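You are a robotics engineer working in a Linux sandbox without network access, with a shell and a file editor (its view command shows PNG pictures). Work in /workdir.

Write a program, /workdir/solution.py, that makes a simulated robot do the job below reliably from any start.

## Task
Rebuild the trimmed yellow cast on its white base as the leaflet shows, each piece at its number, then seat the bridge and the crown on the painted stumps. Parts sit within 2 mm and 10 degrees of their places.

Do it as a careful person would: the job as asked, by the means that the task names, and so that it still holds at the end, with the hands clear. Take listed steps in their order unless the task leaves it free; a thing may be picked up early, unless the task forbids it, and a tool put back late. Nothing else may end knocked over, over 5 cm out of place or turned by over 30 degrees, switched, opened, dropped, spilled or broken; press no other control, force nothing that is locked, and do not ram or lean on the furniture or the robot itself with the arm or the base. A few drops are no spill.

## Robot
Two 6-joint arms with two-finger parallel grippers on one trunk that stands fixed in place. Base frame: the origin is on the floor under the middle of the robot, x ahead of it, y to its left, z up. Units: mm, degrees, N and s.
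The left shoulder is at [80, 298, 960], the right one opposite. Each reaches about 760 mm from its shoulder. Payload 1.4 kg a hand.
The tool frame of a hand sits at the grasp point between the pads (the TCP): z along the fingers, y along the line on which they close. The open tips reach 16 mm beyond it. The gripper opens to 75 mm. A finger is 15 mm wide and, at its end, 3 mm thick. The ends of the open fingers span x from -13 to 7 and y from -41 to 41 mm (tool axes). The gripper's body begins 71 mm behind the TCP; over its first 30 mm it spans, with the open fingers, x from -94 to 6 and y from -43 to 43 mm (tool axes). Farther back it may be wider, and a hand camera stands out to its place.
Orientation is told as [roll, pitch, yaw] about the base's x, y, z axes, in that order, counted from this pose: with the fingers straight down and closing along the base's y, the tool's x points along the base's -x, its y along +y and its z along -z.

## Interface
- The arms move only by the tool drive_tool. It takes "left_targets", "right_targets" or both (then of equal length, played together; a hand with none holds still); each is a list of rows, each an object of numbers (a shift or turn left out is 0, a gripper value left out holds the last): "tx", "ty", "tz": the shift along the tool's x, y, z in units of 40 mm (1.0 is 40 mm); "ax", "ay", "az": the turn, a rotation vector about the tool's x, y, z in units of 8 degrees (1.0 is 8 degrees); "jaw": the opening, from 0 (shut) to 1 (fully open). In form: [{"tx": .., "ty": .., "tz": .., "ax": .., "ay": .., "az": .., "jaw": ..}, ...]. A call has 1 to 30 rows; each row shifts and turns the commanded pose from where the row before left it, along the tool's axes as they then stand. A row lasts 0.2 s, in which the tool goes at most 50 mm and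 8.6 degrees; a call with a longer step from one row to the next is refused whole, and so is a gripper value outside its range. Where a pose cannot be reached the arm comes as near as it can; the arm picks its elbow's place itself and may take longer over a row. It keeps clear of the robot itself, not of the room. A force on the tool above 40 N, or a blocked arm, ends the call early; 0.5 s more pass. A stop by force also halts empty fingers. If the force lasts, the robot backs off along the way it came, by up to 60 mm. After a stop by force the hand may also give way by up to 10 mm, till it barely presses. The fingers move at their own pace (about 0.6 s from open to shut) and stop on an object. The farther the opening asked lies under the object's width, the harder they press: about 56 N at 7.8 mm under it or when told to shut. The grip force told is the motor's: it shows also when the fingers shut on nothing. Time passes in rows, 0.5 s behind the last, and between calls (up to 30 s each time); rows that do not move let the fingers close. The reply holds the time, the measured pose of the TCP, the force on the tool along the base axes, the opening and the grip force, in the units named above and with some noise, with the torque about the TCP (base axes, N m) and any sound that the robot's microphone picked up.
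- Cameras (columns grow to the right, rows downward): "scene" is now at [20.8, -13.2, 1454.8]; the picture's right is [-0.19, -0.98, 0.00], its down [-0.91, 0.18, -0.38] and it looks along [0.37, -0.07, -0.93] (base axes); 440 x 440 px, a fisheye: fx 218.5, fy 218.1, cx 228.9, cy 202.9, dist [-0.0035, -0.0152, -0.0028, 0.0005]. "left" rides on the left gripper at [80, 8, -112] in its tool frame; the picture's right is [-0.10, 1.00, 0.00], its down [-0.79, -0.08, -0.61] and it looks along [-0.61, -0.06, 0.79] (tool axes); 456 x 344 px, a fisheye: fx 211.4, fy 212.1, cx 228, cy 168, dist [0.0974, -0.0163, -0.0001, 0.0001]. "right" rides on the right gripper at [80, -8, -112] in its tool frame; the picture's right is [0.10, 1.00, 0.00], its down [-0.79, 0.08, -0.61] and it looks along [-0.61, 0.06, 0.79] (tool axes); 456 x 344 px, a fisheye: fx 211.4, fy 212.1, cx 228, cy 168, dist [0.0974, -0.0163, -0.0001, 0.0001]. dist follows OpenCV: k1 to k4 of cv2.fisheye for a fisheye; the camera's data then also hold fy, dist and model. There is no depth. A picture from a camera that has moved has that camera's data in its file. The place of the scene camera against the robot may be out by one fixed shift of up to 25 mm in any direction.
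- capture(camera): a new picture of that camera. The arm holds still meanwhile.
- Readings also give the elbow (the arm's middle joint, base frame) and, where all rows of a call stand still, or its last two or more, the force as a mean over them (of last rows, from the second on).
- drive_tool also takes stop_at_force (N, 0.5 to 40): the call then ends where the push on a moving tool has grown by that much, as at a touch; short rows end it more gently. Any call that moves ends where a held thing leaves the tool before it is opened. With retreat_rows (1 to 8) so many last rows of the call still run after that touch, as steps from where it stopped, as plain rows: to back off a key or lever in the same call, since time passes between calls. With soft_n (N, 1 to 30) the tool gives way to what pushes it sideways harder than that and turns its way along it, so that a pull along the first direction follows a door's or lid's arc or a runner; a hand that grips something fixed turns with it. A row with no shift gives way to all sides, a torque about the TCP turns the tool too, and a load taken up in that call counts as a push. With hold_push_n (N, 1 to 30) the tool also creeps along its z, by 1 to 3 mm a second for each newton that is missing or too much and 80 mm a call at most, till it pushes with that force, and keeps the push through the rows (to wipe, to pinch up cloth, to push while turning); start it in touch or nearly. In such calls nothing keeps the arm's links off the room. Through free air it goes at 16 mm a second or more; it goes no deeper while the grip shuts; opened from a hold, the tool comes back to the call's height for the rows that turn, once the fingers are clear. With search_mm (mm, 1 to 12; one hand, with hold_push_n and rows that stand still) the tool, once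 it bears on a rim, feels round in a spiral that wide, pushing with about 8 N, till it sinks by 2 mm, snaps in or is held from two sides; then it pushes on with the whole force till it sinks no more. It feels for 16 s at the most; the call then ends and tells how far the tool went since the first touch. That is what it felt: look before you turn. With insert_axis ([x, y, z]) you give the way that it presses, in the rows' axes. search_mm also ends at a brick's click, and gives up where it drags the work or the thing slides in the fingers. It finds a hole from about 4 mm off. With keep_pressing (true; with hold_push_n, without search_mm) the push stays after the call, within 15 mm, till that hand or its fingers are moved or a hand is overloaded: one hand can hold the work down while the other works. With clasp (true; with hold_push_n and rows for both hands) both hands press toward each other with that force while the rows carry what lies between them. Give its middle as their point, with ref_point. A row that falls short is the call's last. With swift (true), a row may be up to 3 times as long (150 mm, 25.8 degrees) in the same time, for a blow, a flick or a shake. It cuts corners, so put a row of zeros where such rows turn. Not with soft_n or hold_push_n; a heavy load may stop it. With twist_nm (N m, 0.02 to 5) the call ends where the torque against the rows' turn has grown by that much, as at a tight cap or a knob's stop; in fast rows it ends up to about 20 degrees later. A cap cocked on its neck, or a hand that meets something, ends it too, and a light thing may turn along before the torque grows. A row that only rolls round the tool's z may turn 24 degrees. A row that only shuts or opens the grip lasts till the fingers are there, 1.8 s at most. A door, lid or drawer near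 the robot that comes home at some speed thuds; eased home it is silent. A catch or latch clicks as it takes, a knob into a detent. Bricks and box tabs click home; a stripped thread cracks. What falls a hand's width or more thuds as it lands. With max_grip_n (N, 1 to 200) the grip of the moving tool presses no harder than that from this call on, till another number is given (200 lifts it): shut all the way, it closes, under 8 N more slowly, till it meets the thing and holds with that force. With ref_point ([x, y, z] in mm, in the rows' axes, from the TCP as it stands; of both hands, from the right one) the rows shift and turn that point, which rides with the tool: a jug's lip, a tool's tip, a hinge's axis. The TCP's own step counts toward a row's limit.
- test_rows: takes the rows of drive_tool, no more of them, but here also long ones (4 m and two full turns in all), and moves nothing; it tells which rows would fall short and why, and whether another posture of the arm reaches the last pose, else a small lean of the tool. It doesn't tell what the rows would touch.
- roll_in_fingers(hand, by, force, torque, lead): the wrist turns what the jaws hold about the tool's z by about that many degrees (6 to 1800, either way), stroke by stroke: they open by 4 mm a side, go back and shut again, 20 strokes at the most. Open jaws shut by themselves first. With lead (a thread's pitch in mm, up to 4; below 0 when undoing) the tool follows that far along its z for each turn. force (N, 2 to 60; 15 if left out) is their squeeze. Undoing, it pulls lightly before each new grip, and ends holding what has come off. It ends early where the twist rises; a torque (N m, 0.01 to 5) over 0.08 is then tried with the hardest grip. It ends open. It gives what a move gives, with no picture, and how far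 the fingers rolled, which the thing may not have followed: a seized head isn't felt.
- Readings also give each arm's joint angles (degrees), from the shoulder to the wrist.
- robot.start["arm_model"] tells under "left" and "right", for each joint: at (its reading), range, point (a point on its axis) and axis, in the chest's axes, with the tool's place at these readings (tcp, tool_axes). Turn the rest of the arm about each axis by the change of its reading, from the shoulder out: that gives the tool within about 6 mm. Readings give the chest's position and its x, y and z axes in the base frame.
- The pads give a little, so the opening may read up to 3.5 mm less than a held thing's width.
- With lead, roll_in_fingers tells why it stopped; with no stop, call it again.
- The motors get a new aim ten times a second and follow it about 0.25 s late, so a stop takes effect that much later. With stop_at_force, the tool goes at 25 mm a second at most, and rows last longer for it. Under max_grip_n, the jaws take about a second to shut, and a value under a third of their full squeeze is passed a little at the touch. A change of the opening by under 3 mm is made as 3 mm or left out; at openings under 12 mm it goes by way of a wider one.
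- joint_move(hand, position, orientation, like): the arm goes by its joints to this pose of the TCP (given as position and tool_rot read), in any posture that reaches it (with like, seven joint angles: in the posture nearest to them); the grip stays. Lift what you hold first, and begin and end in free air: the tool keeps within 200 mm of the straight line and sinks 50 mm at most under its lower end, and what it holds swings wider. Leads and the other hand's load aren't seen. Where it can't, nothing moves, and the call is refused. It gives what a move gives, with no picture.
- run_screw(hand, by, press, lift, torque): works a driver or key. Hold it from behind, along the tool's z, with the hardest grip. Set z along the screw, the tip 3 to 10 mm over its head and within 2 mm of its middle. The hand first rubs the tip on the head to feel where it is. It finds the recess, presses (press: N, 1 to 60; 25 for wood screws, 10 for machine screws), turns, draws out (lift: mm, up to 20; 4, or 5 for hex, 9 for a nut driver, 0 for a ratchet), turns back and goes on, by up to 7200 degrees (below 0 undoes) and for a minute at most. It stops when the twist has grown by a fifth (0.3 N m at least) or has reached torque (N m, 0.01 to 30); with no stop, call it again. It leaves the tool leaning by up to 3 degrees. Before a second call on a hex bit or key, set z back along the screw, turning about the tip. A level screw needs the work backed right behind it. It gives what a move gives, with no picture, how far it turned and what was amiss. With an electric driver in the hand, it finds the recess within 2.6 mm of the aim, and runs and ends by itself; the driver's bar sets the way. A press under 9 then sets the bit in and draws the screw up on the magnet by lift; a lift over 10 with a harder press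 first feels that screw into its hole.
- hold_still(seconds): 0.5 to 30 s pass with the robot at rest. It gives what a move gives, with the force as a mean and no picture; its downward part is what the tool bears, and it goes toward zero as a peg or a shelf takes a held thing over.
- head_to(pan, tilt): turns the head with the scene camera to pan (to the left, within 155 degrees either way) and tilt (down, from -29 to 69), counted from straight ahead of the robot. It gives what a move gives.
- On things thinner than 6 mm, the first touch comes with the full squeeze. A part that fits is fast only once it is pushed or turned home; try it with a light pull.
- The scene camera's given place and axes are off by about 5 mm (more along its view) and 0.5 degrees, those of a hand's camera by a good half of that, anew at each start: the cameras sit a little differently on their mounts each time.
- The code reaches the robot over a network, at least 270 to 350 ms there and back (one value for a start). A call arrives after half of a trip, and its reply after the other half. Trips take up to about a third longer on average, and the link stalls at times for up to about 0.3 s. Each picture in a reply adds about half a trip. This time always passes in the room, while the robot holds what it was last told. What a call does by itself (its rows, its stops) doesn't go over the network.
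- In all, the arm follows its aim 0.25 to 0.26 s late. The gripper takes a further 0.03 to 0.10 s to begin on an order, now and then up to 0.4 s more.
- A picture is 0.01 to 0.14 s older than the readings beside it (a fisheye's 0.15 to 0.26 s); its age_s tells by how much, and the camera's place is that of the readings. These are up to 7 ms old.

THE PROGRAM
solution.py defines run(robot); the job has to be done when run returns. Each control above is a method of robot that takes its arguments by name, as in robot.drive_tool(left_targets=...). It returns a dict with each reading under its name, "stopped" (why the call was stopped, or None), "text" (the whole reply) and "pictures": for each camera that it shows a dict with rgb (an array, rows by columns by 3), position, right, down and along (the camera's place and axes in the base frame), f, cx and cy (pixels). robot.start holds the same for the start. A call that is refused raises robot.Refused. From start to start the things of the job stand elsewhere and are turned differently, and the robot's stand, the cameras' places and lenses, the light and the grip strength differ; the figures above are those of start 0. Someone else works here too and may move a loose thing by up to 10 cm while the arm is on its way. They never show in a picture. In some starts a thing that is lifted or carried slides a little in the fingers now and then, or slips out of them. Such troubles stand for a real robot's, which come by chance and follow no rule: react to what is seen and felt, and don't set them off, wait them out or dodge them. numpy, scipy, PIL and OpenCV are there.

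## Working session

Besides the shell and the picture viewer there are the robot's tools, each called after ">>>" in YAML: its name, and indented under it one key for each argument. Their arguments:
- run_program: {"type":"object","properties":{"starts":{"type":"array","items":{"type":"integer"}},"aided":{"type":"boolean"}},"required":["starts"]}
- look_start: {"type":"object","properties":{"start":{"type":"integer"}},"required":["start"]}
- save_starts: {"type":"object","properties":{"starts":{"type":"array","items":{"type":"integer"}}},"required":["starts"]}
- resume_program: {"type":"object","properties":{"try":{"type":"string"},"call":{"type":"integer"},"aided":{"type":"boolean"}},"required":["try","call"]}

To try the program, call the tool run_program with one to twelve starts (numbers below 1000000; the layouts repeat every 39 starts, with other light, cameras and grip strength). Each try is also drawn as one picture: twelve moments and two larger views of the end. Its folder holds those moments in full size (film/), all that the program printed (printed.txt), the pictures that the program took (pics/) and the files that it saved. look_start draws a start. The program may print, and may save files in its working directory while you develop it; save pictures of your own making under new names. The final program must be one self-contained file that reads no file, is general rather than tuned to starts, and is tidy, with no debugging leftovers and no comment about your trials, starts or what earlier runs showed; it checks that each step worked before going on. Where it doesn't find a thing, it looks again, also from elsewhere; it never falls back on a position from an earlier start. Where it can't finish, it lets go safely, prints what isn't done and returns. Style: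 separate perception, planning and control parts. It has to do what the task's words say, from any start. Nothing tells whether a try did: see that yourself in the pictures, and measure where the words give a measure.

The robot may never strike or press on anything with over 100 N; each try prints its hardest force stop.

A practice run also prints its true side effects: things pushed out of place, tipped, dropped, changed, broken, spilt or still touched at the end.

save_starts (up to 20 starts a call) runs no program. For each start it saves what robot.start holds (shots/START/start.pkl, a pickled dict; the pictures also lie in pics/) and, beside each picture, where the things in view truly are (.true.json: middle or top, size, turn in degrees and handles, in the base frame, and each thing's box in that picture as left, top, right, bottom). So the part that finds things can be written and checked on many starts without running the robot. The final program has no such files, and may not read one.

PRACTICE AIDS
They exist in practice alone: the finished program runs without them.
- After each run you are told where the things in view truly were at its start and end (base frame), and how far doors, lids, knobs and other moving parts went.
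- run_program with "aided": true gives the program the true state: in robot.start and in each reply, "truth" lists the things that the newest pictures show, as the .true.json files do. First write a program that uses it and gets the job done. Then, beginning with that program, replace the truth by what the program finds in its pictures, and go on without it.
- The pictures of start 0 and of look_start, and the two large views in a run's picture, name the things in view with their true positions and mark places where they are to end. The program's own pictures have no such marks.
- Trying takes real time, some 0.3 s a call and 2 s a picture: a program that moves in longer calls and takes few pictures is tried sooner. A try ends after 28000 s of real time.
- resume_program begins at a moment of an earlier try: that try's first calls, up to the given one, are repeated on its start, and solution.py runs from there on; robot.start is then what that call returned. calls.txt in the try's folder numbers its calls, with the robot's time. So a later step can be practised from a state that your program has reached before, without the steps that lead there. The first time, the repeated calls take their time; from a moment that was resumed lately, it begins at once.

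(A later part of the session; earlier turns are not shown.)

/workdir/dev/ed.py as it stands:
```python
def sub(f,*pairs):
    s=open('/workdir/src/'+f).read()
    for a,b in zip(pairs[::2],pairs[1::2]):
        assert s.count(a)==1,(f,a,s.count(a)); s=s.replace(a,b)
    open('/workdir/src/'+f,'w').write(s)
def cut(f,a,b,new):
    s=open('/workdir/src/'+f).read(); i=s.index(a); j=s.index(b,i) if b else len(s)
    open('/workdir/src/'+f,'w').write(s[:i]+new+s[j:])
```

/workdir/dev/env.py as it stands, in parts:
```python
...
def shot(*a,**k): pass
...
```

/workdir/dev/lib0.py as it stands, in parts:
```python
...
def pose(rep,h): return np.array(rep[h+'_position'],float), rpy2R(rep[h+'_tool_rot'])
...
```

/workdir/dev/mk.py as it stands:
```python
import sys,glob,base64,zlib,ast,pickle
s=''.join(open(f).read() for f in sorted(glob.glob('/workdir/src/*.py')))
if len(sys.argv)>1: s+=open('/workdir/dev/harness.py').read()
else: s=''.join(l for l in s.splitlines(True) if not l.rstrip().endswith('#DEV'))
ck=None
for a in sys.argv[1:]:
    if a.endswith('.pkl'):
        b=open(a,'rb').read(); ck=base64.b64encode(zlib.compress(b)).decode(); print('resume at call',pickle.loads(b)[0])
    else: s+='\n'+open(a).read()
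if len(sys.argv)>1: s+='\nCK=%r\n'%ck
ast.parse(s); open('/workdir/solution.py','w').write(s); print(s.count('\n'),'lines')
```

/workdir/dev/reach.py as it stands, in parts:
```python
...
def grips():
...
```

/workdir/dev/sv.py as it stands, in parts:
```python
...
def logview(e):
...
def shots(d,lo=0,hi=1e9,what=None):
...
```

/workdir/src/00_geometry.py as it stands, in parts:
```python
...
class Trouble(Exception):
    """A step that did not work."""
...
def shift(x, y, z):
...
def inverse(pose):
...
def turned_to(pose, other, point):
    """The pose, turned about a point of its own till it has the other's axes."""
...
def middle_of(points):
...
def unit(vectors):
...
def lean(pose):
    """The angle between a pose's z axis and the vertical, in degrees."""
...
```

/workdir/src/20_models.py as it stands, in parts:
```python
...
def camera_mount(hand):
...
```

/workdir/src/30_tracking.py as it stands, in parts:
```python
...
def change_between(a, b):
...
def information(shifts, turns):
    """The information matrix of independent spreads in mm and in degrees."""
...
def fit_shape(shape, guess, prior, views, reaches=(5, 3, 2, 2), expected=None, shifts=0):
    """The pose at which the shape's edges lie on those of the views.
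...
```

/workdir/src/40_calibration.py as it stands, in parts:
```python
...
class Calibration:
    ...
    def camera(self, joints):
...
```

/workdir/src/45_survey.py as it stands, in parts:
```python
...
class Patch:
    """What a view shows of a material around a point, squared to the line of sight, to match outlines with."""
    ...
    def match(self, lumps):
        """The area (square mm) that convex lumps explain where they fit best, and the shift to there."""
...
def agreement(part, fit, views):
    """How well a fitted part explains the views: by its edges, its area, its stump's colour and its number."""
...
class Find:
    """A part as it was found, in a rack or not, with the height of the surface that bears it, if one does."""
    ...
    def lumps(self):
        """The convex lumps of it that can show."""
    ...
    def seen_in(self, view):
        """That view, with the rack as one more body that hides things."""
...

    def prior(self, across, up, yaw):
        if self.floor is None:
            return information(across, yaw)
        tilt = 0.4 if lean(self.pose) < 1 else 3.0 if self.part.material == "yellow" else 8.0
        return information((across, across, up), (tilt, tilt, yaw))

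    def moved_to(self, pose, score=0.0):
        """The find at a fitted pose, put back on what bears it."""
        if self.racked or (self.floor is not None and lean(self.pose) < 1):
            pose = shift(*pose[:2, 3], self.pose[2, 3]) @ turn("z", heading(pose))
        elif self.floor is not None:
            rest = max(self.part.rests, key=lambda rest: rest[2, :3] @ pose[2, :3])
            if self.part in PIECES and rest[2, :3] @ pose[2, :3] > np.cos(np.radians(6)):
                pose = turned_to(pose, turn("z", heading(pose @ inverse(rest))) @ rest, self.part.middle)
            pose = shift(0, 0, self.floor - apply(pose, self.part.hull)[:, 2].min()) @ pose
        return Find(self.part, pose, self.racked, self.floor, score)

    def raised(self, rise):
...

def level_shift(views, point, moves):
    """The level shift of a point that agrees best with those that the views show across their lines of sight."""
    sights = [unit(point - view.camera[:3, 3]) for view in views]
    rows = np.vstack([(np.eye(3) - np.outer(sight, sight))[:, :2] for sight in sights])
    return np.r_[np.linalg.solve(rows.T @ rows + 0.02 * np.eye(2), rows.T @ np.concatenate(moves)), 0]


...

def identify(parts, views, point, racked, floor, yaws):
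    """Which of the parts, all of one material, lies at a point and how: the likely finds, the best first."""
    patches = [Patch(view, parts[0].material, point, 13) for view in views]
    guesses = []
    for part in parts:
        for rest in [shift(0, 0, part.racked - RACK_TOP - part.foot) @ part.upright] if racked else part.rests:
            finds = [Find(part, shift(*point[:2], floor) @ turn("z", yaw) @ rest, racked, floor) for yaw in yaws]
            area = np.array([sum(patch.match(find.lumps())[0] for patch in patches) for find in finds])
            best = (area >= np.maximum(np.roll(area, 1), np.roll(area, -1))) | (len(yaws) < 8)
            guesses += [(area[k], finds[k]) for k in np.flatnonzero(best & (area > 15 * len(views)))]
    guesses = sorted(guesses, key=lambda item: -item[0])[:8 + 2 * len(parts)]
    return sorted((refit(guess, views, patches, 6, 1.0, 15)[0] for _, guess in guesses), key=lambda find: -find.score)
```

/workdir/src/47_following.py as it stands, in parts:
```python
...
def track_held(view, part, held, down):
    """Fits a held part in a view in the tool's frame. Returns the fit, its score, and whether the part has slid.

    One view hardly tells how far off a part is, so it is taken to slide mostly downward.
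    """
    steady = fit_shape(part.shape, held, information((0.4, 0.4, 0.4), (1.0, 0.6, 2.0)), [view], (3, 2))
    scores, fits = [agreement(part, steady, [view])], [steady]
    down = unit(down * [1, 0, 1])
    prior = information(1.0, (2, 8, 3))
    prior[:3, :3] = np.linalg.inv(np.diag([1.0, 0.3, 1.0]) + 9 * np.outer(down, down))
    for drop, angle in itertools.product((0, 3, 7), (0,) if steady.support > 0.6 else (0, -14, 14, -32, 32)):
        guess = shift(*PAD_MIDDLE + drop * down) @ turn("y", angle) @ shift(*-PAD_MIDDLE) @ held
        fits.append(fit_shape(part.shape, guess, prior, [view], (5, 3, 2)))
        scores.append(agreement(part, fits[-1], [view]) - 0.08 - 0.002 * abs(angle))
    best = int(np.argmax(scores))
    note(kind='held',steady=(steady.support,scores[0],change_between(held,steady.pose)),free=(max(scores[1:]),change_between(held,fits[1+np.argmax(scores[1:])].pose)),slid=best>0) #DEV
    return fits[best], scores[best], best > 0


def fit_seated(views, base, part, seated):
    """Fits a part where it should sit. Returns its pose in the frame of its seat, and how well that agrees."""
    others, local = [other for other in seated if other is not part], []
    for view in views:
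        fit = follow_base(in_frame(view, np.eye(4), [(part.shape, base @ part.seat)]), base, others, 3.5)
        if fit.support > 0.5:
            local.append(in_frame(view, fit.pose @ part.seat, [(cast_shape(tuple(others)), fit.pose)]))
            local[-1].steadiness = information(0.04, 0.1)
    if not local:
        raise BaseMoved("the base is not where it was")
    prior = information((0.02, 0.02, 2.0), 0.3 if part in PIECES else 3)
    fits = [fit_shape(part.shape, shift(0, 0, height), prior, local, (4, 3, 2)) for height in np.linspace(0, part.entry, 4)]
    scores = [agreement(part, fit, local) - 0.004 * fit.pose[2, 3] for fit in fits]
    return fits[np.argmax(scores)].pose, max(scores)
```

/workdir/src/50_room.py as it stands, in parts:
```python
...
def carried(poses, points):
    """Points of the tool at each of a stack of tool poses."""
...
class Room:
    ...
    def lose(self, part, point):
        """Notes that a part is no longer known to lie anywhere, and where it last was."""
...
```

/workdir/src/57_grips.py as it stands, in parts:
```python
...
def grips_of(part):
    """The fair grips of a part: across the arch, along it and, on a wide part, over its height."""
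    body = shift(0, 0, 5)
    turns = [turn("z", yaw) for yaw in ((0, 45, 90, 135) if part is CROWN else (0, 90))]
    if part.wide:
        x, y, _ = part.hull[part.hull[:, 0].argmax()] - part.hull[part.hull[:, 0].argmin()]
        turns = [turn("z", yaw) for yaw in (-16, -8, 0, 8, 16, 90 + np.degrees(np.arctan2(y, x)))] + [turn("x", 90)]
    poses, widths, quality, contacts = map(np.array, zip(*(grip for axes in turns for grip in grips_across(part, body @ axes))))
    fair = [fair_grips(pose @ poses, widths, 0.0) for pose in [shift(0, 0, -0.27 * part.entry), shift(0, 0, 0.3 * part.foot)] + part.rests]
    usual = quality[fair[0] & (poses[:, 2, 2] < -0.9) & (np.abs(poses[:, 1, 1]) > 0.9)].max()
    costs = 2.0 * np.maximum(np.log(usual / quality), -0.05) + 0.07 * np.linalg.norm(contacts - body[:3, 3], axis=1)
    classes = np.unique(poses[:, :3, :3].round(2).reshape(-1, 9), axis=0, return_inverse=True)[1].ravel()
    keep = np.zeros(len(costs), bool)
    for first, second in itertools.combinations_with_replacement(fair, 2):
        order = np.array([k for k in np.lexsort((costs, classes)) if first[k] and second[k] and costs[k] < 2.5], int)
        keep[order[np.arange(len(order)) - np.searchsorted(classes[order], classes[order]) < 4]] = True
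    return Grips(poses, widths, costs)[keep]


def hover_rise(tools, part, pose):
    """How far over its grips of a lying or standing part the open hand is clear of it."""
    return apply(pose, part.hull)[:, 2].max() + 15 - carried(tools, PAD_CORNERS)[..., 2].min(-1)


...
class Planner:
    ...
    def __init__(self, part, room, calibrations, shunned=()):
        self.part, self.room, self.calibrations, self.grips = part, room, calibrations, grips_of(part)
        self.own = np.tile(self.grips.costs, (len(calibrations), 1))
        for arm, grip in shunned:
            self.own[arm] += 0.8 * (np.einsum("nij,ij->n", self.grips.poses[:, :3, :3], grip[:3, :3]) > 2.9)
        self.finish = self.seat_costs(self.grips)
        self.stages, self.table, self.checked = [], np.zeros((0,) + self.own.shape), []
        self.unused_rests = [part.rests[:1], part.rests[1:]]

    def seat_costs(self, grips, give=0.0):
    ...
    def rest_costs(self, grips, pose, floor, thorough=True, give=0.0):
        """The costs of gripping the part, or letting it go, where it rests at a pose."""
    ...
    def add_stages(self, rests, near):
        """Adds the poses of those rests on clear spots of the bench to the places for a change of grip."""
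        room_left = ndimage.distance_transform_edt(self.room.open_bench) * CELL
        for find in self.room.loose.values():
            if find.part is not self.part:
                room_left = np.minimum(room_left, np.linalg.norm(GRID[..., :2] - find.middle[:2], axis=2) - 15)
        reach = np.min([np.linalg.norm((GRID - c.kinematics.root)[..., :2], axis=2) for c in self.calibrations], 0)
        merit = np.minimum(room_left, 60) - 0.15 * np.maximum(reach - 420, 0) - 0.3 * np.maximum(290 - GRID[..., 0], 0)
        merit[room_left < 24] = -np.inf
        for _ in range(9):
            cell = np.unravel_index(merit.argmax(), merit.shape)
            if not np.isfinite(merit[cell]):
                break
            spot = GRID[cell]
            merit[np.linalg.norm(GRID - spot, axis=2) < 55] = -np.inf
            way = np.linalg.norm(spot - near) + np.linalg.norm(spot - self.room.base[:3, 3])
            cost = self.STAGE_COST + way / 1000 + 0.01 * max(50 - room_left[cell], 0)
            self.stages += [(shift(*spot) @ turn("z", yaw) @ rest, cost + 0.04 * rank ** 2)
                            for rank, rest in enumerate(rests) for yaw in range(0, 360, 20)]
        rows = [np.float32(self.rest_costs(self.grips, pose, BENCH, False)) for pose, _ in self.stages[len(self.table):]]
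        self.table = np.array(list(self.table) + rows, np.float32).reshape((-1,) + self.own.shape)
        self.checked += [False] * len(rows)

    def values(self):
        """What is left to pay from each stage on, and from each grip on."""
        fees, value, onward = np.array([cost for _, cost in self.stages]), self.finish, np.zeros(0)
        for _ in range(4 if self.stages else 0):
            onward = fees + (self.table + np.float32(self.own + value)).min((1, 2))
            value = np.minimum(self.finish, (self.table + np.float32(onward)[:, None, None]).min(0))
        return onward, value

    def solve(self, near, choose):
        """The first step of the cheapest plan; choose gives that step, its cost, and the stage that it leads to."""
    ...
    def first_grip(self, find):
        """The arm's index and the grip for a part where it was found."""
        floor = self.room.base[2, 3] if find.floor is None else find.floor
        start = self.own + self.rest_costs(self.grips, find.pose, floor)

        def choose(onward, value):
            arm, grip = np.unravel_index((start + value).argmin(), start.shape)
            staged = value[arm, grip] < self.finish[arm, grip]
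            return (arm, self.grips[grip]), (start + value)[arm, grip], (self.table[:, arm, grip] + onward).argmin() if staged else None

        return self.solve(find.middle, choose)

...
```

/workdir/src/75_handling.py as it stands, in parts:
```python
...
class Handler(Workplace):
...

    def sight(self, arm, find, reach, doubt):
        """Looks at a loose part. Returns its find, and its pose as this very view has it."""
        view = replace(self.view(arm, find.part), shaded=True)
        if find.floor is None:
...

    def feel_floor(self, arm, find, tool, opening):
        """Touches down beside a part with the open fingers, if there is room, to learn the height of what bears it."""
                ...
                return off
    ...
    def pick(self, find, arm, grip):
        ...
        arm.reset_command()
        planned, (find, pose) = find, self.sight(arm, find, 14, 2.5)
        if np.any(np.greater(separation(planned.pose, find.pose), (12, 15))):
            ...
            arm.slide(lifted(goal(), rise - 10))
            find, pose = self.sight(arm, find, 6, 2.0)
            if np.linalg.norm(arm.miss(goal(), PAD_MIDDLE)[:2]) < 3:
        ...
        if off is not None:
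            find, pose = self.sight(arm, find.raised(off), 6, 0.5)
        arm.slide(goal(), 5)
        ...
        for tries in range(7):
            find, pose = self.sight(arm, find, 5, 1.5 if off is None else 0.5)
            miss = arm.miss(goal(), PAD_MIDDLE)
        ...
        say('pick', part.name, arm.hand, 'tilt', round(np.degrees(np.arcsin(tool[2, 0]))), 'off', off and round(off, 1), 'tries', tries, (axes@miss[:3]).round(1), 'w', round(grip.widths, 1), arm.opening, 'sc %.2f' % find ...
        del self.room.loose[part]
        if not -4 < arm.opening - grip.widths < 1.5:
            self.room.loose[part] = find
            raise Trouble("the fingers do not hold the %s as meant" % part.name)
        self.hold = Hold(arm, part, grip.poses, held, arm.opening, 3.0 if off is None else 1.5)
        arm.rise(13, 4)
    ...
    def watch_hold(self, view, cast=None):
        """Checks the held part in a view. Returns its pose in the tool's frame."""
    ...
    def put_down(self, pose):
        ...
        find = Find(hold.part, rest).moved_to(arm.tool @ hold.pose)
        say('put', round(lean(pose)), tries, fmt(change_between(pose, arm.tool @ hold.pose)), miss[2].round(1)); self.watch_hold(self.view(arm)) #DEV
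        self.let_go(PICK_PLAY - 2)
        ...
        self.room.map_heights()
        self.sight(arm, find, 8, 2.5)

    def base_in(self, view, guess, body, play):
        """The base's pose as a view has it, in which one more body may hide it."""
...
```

View /workdir/dev/a.png

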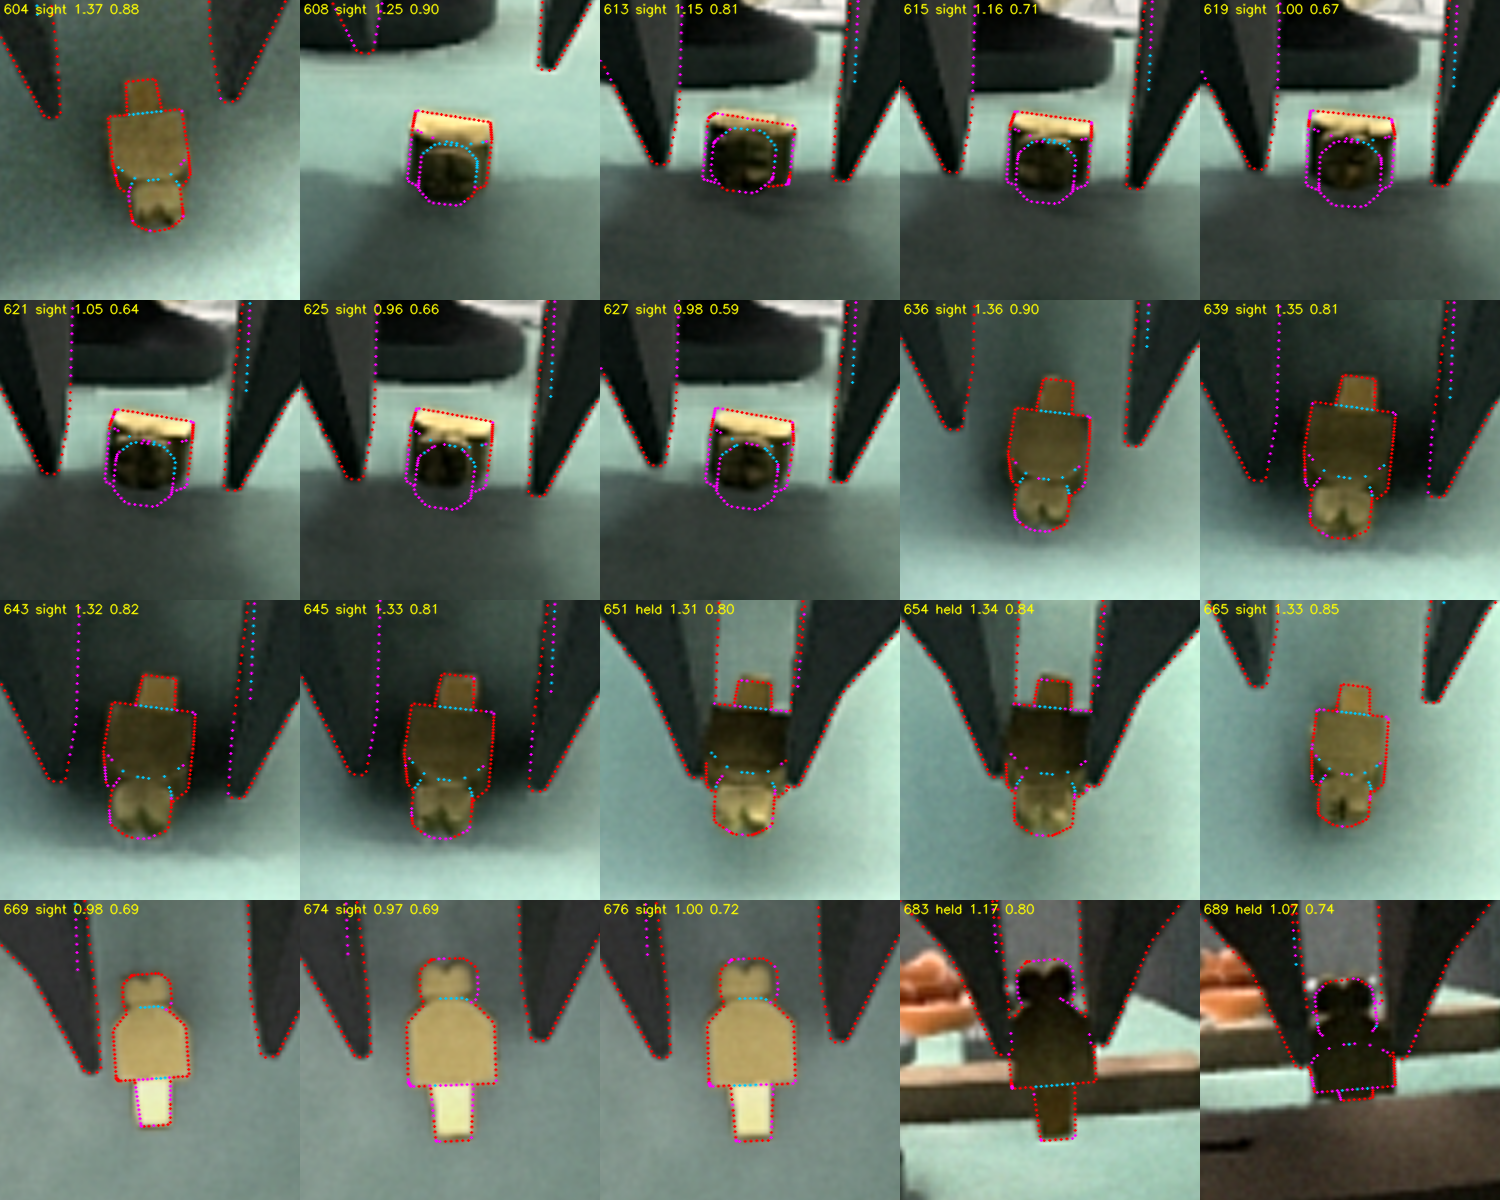

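```bash
cd /workdir; cat > /tmp/e.py <<'EOF'
exec(open('/workdir/dev/ed.py').read())
cut('45_survey.py','    def prior(self, across','    def moved_to','')
sub('45_survey.py','np.cos(np.radians(6))','np.cos(np.radians(10))')
cut('45_survey.py','def level_shift','def identify','''def level_shift(views, point, moves, damping):
    """The level shift of a point that agrees best with those that the views show across their lines of sight."""
    sights = [unit(point - view.camera[:3, 3]) for view in views]
    rows = np.vstack([(np.eye(3) - np.outer(sight, sight))[:, :2] for sight in sights])
    return np.r_[np.linalg.solve(rows.T @ rows + damping * np.eye(2), rows.T @ np.concatenate(moves)), 0]


def refit(guess, views, patches, across, up, tilt, yaw):
    """Fits a find anew, from where its outline matches the views' colours; it may be off by those spreads."""
    moves = np.array([patch.match(guess.lumps())[1] for patch in patches])
    step = level_shift(views, guess.middle, moves, (up ** 2 + 0.5) / across ** 2)
    start = guess.moved_to(shift(*step) @ guess.pose)
    sights = unit([start.middle - view.camera[:3, 3] for view in views])
    rest = moves - step - ((moves - step) * sights).sum(1, keepdims=True) * sights
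    views = [start.seen_in(view) for view in views]
    prior = information((across, across, up), (tilt, tilt, yaw))
    fit = fit_shape(guess.part.shape, start.pose, prior, views, (4, 3, 2), guess.pose, rest)
    discord = np.mean([np.sum((pose - fit.pose)[:3, 3] ** 2) for pose in fit.poses])
    return guess.moved_to(fit.pose, agreement(guess.part, fit, views) - 0.003 * discord), fit


''')
cut('45_survey.py','    return sorted((refit(guess, views, patches, 6',None,'''    tilt, yaw = 2.0 if parts[0] in PIECES else 8.0, 15.0 if len(yaws) > 7 else 1.0 if parts == [CROWN] else 3.0
    finds = [refit(guess, views, patches, 7, 1.0, tilt if lean(guess.pose) > 1 else 0.4, 1.0 if racked and guess.part is CROWN else yaw)[0] for _, guess in guesses]
    return sorted(finds, key=lambda find: -find.score)


def lies_otherwise(find, view):
    """Whether a view is explained much better by another way of lying than the find's."""
    rivals = [] if find.racked else identify([find.part], [view], find.middle, False, find.floor, range(0, 360, 15))
    return any(rival.score > find.score + 0.08 and rival.pose[2, :3] @ find.pose[2, :3] < 0.7 for rival in rivals)
''')
sub('45_survey.py','''    tilt, yaw = 2.0 if parts[0] in PIECES else 8.0, 15.0 if len(yaws) > 7 else 1.0 if parts == [CROWN] else 3.0
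    finds = [refit(guess, views, patches, 7, 1.0, tilt if lean(guess.pose) > 1 else 0.4, 1.0 if racked and guess.part is CROWN else yaw)[0] for _, guess in guesses]
''','''    tilt, yaw = (2, 4) if parts[0] in PIECES else (8, 1)
    finds = [refit(guess, views, patches, 7, 1.0, tilt if lean(guess.pose) > 1 else 0.4, yaw if len(yaws) < 8 else 15)[0]
             for _, guess in guesses]
''')
cut('75_handling.py','    def sight(self','    def feel_floor','''    def sight(self, arm, find, across, up, first=False):
        """Looks at a loose part that may be off by those spreads. Returns its find, and its pose as this very view has it."""
        view = replace(self.view(arm, find.part), shaded=True)
        if find.floor is None:
            base = self.base_in(view, self.room.base, (find.part.shape, find.pose), 3.5)
            return find, base @ inverse(self.room.base) @ find.pose
        yaw = 0.3 if find.part is CROWN else 5.0 if first else 2.0
        for reach in (3 + 2 * across, 18):
            patch = Patch(find.seen_in(view), find.part.material, middle_of(np.vstack(find.lumps())), reach)
            seen, fit = refit(find, [view], [patch], across, up, 0.4, yaw)
            shot(arm, view, 'sight', [(find.part, fit.pose)], score=seen.score, support=fit.support, d=change_between(find.pose, fit.pose), guess=find, first=first) #DEV
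            if seen.score > 0.6 and fit.support > 0.45 and not (first and lies_otherwise(seen, view)):
                self.room.loose[find.part] = seen
                return seen, turned_to(fit.pose, seen.pose, find.part.middle)
        self.room.lose(find.part, find.middle)
        raise Trouble("the %s is not where it was" % find.part.name)

''')
sub('75_handling.py','self.sight(arm, find, 14, 2.5)','self.sight(arm, find, 5, 2.5, True)',
'find, pose = self.sight(arm, find, 6, 2.0)','_, pose = self.sight(arm, find, 2.5, 2.0)',
'find, pose = self.sight(arm, find.raised(off), 6, 0.5)','find, pose = self.sight(arm, find.raised(off), 3, 0.5)',
'find, pose = self.sight(arm, find, 5, 1.5 if off is None else 0.5)','_, pose = self.sight(arm, find, *((2.5, 2.0) if off is None else (1.5, 0.6)))',
'self.sight(arm, find, 8, 2.5)','self.sight(arm, find, 3, 2.5, True)',
'''        del self.room.loose[part]
        if not -4 < arm.opening - grip.widths < 1.5:
            self.room.loose[part] = find
            raise Trouble("the fingers do not hold the %s as meant" % part.name)
''','''        if not -4 < arm.opening - grip.widths < 1.5:
            raise Trouble("the fingers do not hold the %s as meant" % part.name)
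        del self.room.loose[part]
''',"; self.watch_hold(self.view(arm)) #DEV"," #DEV")
sub('47_following.py','prior = information(1.0, (2, 8, 3))','prior = information(1.0, (2, 3, 3))',
'(0,) if steady.support > 0.6 else (0, -14, 14, -32, 32)','(0,) if steady.support > 0.45 else (0, -14, 14, -28, 28)',
'- 0.08 - 0.002 * abs(angle)','- 0.1 - 0.005 * abs(angle)',
'prior = information((0.02, 0.02, 2.0), 0.3 if part in PIECES else 3)','prior = information((0.02, 0.02, 2.0), (0.3, 2.0 if part is BRIDGE else 0.3, 0.3))')
sub('57_grips.py','''def hover_rise(''','''def view_costs(tools):
    """How poorly the camera tells where a part is on the bench: it should not look along it."""
    eyes = unit(carried(tools, camera_mount("left")[None, :3, 3] * [1, 0, 1])[:, 0] - carried(tools, PAD_MIDDLE[None])[:, 0])
    return np.float32(6 * np.maximum(0.55 - eyes[:, 2], 0))


def hover_rise(''',
'''        self.stages, self.table, self.checked = [], np.zeros((0,) + self.own.shape), []
''','''        self.stages, self.table, self.checked = [], np.zeros((0,) + self.own.shape), []
        self.dimness = None
''',
'''        self.checked += [False] * len(rows)
''','''        self.checked += [False] * len(rows)
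        self.dimness = np.array([view_costs(pose @ self.grips.poses) for pose, _ in self.stages])[:, None]
''',
'(self.table + np.float32(self.own + value)).min((1, 2))','(self.table + self.dimness + np.float32(self.own + value)).min((1, 2))',
'start = self.own + self.rest_costs(self.grips, find.pose, floor)','start = self.own + self.rest_costs(self.grips, find.pose, floor) + view_costs(find.pose @ self.grips.poses)',
'''    classes = np.unique(''','''    costs += 3 * np.abs(poses[:, 0, 1] * poses[:, 1, 1]) * (part is CROWN)
    classes = np.unique(''')
EOF
python /tmp/e.py; cat > dev/t_riv.py <<'EOF'
exec(open('/workdir/dev/sv.py').read().split("if sys.argv[0]")[0])
for d in [x for r in sys.argv[1].split(',') for x in glob.glob('runs/%s*'%r)]:
    last=-99
    for e in shots(d,what=['sight']):
        first=e['call']-last>3 or e['call']==last; last=e['call']
        if not first: continue
        p,T=e['parts'][0]; t=[t for t in e['truth'] or [] if t['name'].endswith(p.name)]
        if T[2,3]>BENCH+12.6 and lean(T)<5 and (not t or t[0]['foot_top_z'][0]>742): continue
        v=logview(e); v.shaded=True; t0=time.time()
        f=Find(p,T).moved_to(T,e['score']); R=identify([p],[v],f.middle,False,BENCH,range(0,360,15))
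        print(d[5:8],e['call'],p.name[:5],'tilt',round(lean(T)),t and t[0]['tilt'],'%.2f'%e['score'],'same %.2f'%max([r.score for r in R if r.pose[2,:3]@f.pose[2,:3]>=.7],default=0),'rival %.2f'%max([r.score for r in R if r.pose[2,:3]@f.pose[2,:3]<.7],default=0),'%.1fs'%(time.time()-t0))
EOF
python dev/t_riv.py 034,026; for k in 4 6 8; do python dev/t_plan.py $(ls runs/0{28,34}_start4/ck_$k.pkl 2>/dev/null|head -1) | head -3; done
```

```text
034 295 long  tilt 1 0 1.31 same 1.31 rival 1.23 0.5s
034 323 long  tilt 0 0 1.18 same 1.18 rival 1.15 0.5s
034 327 long  tilt 1 0 1.35 same 1.36 rival 1.30 0.5s
034 363 green tilt 0 0 0.87 same 0.70 rival 0.74 0.4s
034 368 green tilt 1 0 0.79 same 0.81 rival 0.81 0.4s
034 390 green tilt 1 0 1.13 same 1.14 rival 0.90 0.4s
034 419 green tilt 1 0 0.84 same 0.79 rival 0.64 0.3s
034 423 green tilt 0 0 1.11 same 1.07 rival 0.91 0.3s
034 461 molar tilt 94 90 1.34 same 1.12 rival 1.32 0.3s
034 493 molar tilt 89 90 1.30 same 1.16 rival 1.32 0.3s
034 497 molar tilt 90 90 1.32 same 1.35 rival 1.36 0.3s
034 525 molar tilt 0 90 0.44 same 0.89 rival 1.18 0.3s
034 525 molar tilt 1 90 0.89 same 0.89 rival 1.18 0.3s
034 529 molar tilt 0 90 1.09 same 1.22 rival 1.38 0.3s
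034 551 molar tilt 1 90 1.02 same 0.00 rival 1.28 0.3s
034 555 molar tilt 0 90 0.72 same 0.00 rival 1.29 0.3s
034 580 molar tilt 92 90 1.27 same 1.28 rival 1.29 0.3s
034 604 molar tilt 90 90 1.37 same 1.37 rival 1.38 0.3s
034 608 molar tilt 90 90 1.25 same 1.21 rival 1.23 0.2s
034 634 molar tilt 89 90 1.28 same 1.29 rival 1.32 0.3s
034 665 molar tilt 90 90 1.33 same 1.33 rival 1.34 0.3s
034 669 molar tilt 93 90 0.98 same 0.00 rival 1.08 0.3s
034 694 molar tilt 1 0 1.29 same 1.38 rival 1.12 0.3s
026 122 red d tilt 0 0 1.01 same 1.05 rival 0.90 0.3s
026 141 red d tilt 0 0 1.31 same 1.32 rival 1.09 0.3s
026 185 gap p tilt 0 0 1.18 same 1.11 rival 1.21 0.3s
026 231 blue  tilt 0 0 0.93 same 0.79 rival 0.80 0.3s
026 254 blue  tilt 0 90 -0.13 same 0.54 rival 1.07 0.3s
026 327 blue  tilt 93 90 1.08 same 1.12 rival 1.12 0.4s
026 350 blue  tilt 92 90 1.14 same 1.19 rival 1.21 0.4s
026 388 blue  tilt 90 90 1.22 same 1.21 rival 1.17 0.3s
026 412 blue  tilt 90 90 1.29 same 1.23 rival 1.16 0.3s
026 447 blue  tilt 91 90 1.05 same 0.25 rival 0.45 0.3s
026 451 blue  tilt 93 90 0.52 same 0.27 rival 0.31 0.3s
026 109 red d tilt 0 0 1.25 same 1.25 rival 0.93 0.4s
026 146 gap p tilt 1 0 1.35 same 1.36 rival 1.37 0.3s
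026 173 gap p tilt 0 0 1.49 same 1.51 rival 1.35 0.3s
026 220 blue  tilt 0 0 1.18 same 1.17 rival 0.94 0.3s
026 248 blue  tilt 0 0 1.25 same 1.21 rival 1.11 0.3s
026 274 blue  tilt 0 0 0.82 same 0.88 rival 0.78 0.2s
026 278 blue  tilt 0 0 1.29 same 1.31 rival 1.01 0.3s
026 297 blue  tilt 0 0 1.07 same 1.07 rival 0.91 0.3s
026 321 blue  tilt 0 90 0.11 same 0.00 rival 0.00 0.2s
026 384 blue  tilt 92 90 -0.03 same 0.00 rival 0.00 0.2s
026 446 blue  tilt 92 90 1.31 same 1.29 rival 1.27 0.4s
026 473 blue  tilt 89 90 1.08 same 1.09 rival 1.01 0.3s
long front piece | arm1 tilt 0 c1.5 w38 pad [-1. -5. 0.] stage [443. 4.] lean 0 tilt 0 | arm0 tilt 0 c0.4 w15 pad [3. 1. 7.] seat tilt 0 c0.2 1.3s
green die | arm1 tilt 0 c-0.1 w14 pad [3. 0. 0.] stage [358. 21.] lean 0 tilt 0 | arm0 tilt -7 c0.5 w14 pad [2. 0. 8.] seat tilt -7 c0.4 0.8s
molar piece | arm1 tilt -7 c0.2 w14 pad [-2. 0. 5.] stage [417. -80.] lean 90 tilt -7 | arm1 tilt 37 c2.3 w14 pad [-3. 0. 13.] stage [397. -18.] lean 0 tilt -52 | arm0 tilt -7 c0.4 w14 pad [1. 0. 8.] seat tilt -7 c0.6 5.1s
molar piece | arm1 tilt -7 c0.2 w14 pad [-2. 0. 5.] stage [420. -83.] lean 90 tilt -7 | arm1 tilt 37 c2.3 w14 pad [-3. 0. 13.] stage [400. -21.] lean 0 tilt -52 | arm0 tilt -7 c0.4 w14 pad [1. 0. 8.] seat tilt -7 c0.6 5.0s
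bridge | arm0 tilt 7 c-0.1 w10 pad [-1. 0. 5.] seat tilt 7 c0.1 0.6s
crown | arm1 tilt -29 c0.1 w10 pad [0. 2. 8.] stage [400. -21.] lean 0 tilt -29 | arm0 tilt 0 c0.1 w10 pad [-2. 0. 6.] seat tilt 0 c0.4 1.0s
crown | arm1 tilt -29 c0.1 w10 pad [0. 2. 8.] stage [451. 3.] lean 0 tilt -29 | arm0 tilt -7 c0.1 w10 pad [0. 0. 6.] seat tilt -7 c0.4 1.0s
```

```bash
cd /workdir; cat > /tmp/e.py <<'EOF'
exec(open('/workdir/dev/ed.py').read())
sub('45_survey.py','and rival.pose[2, :3] @ find.pose[2, :3] < 0.7','and abs(rival.pose[2, :3] @ find.pose[2, :3]) < 0.7')
EOF
python /tmp/e.py; python dev/mk.py dev/exp_run.py runs/034_start4/ck_6.pkl
```

```text
resume at call 457
2627 lines
```

>>> resume_program:
  try: "034_start4"
  call: 457
  aided: true

```text
start 4: the program ran to its end; ended at 1476 s after 239 calls; force stops 0; side effects: none; picture: runs/035_start4/film.png
truly, at the start (base frame, mm): white cast base middle [463.0, 97.0, 767.0], turned -54.0 degrees; red die middle [631.0, 73.0, 754.0], turned -141.0 degrees; gap piece middle [580.0, 115.0, 751.0], turned -67.0 degrees; short front piece middle [364.0, 153.0, 760.0], turned -43.0 degrees; long front piece middle [509.0, -133.0, 755.0], turned -120.0 degrees; green die middle [328.0, 43.0, 754.0], turned 167.0 degrees; molar piece middle [557.0, -181.0, 745.0], turned -16.0 degrees; porcelain bridge middle [414.0, 210.0, 766.0], turned -43.0 degrees; wooden die rack middle [363.0, 152.0, 753.0], turned -43.0 degrees; cast leaflet middle [671.0, 234.0, 873.0], turned -38.0 degrees; wooden die rack middle [528.0, -25.0, 753.0], turned -50.0 degrees
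truly, at the end (base frame, mm): white cast base middle [463.0, 97.0, 767.0], turned -54.0 degrees; long front piece middle [457.0, 77.0, 799.0], turned -7.0 degrees; green die middle [479.0, 80.0, 798.0], turned 23.0 degrees; molar piece middle [488.0, 84.0, 799.0], turned 31.0 degrees; porcelain crown middle [478.0, 80.0, 812.0], turned 24.0 degrees; wooden die rack middle [527.0, -25.0, 753.0], turned -50.0 degrees; blue polishing lens middle [650.0, -6.0, 764.0], turned -45.0 degrees; bur stand middle [603.0, -130.0, 751.0], turned -45.0 degrees; black sanding drum middle [669.0, -25.0, 767.0], turned -45.0 degrees; green polishing cone middle [688.0, -44.0, 770.0], turned -45.0 degrees; blue drying rack middle [688.0, -45.0, 749.0], turned -45.0 degrees; white felt wheel middle [707.0, -64.0, 763.0], turned -45.0 degrees; pink grinding stone middle [726.0, -83.0, 766.0], turned -45.0 degrees; wooden die rack middle [363.0, 151.0, 753.0], turned -42.0 degrees; cast leaflet middle [671.0, 234.0, 873.0], turned -38.0 degrees; orange bench towel middle [875.0, -230.0, 759.0], its own corners [[857.0, -331.0, 741.0], [981.0, -290.0, 745.0], [860.0, -134.0, 752.0], [744.0, -155.0, 741.0]], 31% lying open
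469 pick molar piece right tilt -7 off -1.7 tries 0 [-1.4 0.8 -0.4] w 14.0 13.3 sc 1.40
480 put 90 2 [-1.1 0.4 0.5 -0. 0. 0.1] 0.4
496 pick molar piece right tilt 37 off 4.0 tries 0 [1. -0.2 0.2] w 14.0 13.0 sc 1.18
506 put 0 1 [2.3 1.3 5.2 0.3 -0.3 0.] -1.0
525 pick molar piece left tilt -7 off 2.2 tries 1 [1.8 -1.5 -0.9] w 14.0 13.2 sc 1.38
543 in  [2.5 -2.7 9.3] [0.5 -0.2 5.1] P[0.7 -0.1 -0.3] P[0.8 0.4 -0.7] aim [0.3 -0.1 9.3] h -0.1 [0.6 0.3 -2.1]
550 check [0. -0. -0.6 1.1 1.7 0.5] 1.11
CK 7 550
566 pick bridge left tilt 7 off 3.2 tries 2 [0.3 0.7 -0.] w 10.4 9.8 sc 1.04
584 in  [0.3 -2.7 5.7] [0.7 -0.1 1.8] P[-0. -0. 1.3] P[-0.1 -0. 0.9] aim [-0.5 0.1 5.5] h 0.2 [0.1 -0.2 0.1]
590 check [-0.1 -0. 0.2 0.6 -1.7 -0.5] 0.99
CK 8 590
614 pick crown right tilt -30 off 1.2 tries 6 [-0.1 0.6 0.7] w 9.8 8.5 sc 0.82
617 slid [0.6 0.8 4.4 -0.5 8.7 -1.3]
620 slid [-1.3 -0.2 -1.6 -0.4 0.6 0.5]
624 put 0 1 [3.5 2.4 5.3 0.2 -0.2 -0.1] -1.0
643 pick crown left tilt 0 off 2.3 tries 1 [-0.6 -1.1 0.9] w 10.3 8.9 sc 1.21
663 in  [-0.1 -3.4 6.9] [-1.1 0.5 1.6] P[-1. -0.3 1.1] P[-1. -0.3 0.8] aim [-1.1 0.1 6.2] h 0.6 [1.8 -0.6 3.2]
671 check [-0. 0. 1.6 -0.4 -0.3 0.1] 0.8
673 check [-0. 0. 1.5 -0.7 -0.3 0.] 0.7
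Trouble: the crown does not sit right
673
Trouble: no grip takes the crown to its seat
693
Trouble: no grip takes the crown to its seat
694
Trouble: no grip takes the crown to its seat
695
Trouble: no grip takes the crown to its seat
696
 place
    index, grip = planner.first_grip(find)
                  ~~~~~~~~~~~~~~~~~~^^^^^^
  File "solution.py", line 1715, in first_grip
    return self.solve(find.middle, choose)
           ~~~~~~~~~~^^^^^^^^^^^^^^^^^^^^^
  File "solution.py", line 1702, in solve
    raise Trouble("no grip takes the %s to its seat" % self.part.name)
<run_path>.Trouble: no grip takes the crown to its seat

During handling of the above exception, another exception occurred:

Traceback (most recent call last):
  File "solution.py", line 2622, in run
    w.place(part); checkpoint(str(k+1),w)
    ~~~~~~~^^^^^^
  File "solution.py", line 2570, in place
    say(); budget() #DEV
           ~~~~~~^^
  File "solution.py", line 2610, in budget
    if len(TROUBLES)>=LIMIT: raise RuntimeError('too many troubles')
                             ^^^^^^^^^^^^^^^^^^^^^^^^^^^^^^^^^^^^^^^
RuntimeError: too many troubles

696 cpu 48
```

```bash
cd /workdir; ls; wc -l src/*.py; ls dev runs
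```

```text
dev
pics
runs
shots
solution.py
src
start0
   165 src/00_geometry.py
    78 src/10_kinematics.py
   237 src/20_models.py
   266 src/30_tracking.py
    94 src/35_finding.py
    91 src/40_calibration.py
   277 src/45_survey.py
    45 src/47_following.py
   110 src/50_room.py
    98 src/55_routes.py
   274 src/57_grips.py
   201 src/60_arm.py
   243 src/70_job.py
   335 src/75_handling.py
    59 src/80_run.py
  2573 total
dev:
a.png
arm_data.pkl
arm_fit.py
arm_fit2.py
arm_fit3.py
arm_fit4.py
b.png
base_fit.py
base_mean.npy
base_views.pkl
c.png
cal2.pkl
cal2.py
cal3.py
cam006.pkl
crop.py
ed.py
env.py
ex.py
exp_a.py
exp_b.py
exp_c.py
exp_cal.py
exp_d.py
exp_e.py
exp_f.py
exp_fr.py
exp_rep.py
exp_run.py
exp_s.py
exp_t.py
fit2.py
fit3.py
fit4.py
fr_an.py
harness.py
init_views.pkl
lib0.py
mk.py
mk.sh
mont.py
p1.pkl
p2.pkl
p4.pkl
p_crown.pkl
p_die.pkl
pm.py
reach.py
rs.py
s3.pkl
sv.py
t.py
t2.py
t_cal.py
t_chk.py
t_chk2.py
t_dest.py
t_g.py
t_id.py
t_p2.py
t_park.py
t_plan.py
t_reach.py
t_rel.py
t_rest.py
t_riv.py
t_seat.py
t_sight.py
t_sights.py
tab.py
tr.py
vis0.py
vs.py
xlib.py

runs:
002_start1
003_start5
004_start5
005_start5
006_start5
007_start10
007_start18
007_start2
008_start10
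008_start2
009_start1
009_start16
010_start3
010_start7
011_start5
011_start9
012_start5
013_start5
014_start5
015_start5
016_start5
017_start5
018_start5
019_start5
020_start5
021_start5
021_start7
022_start5
023_start2
023_start5
024_start2
025_start0
025_start4
026_start0
026_start4
027_start4
028_start4
029_start4
030_start4
031_start4
032_start4
033_start4
034_start4
035_start4
```

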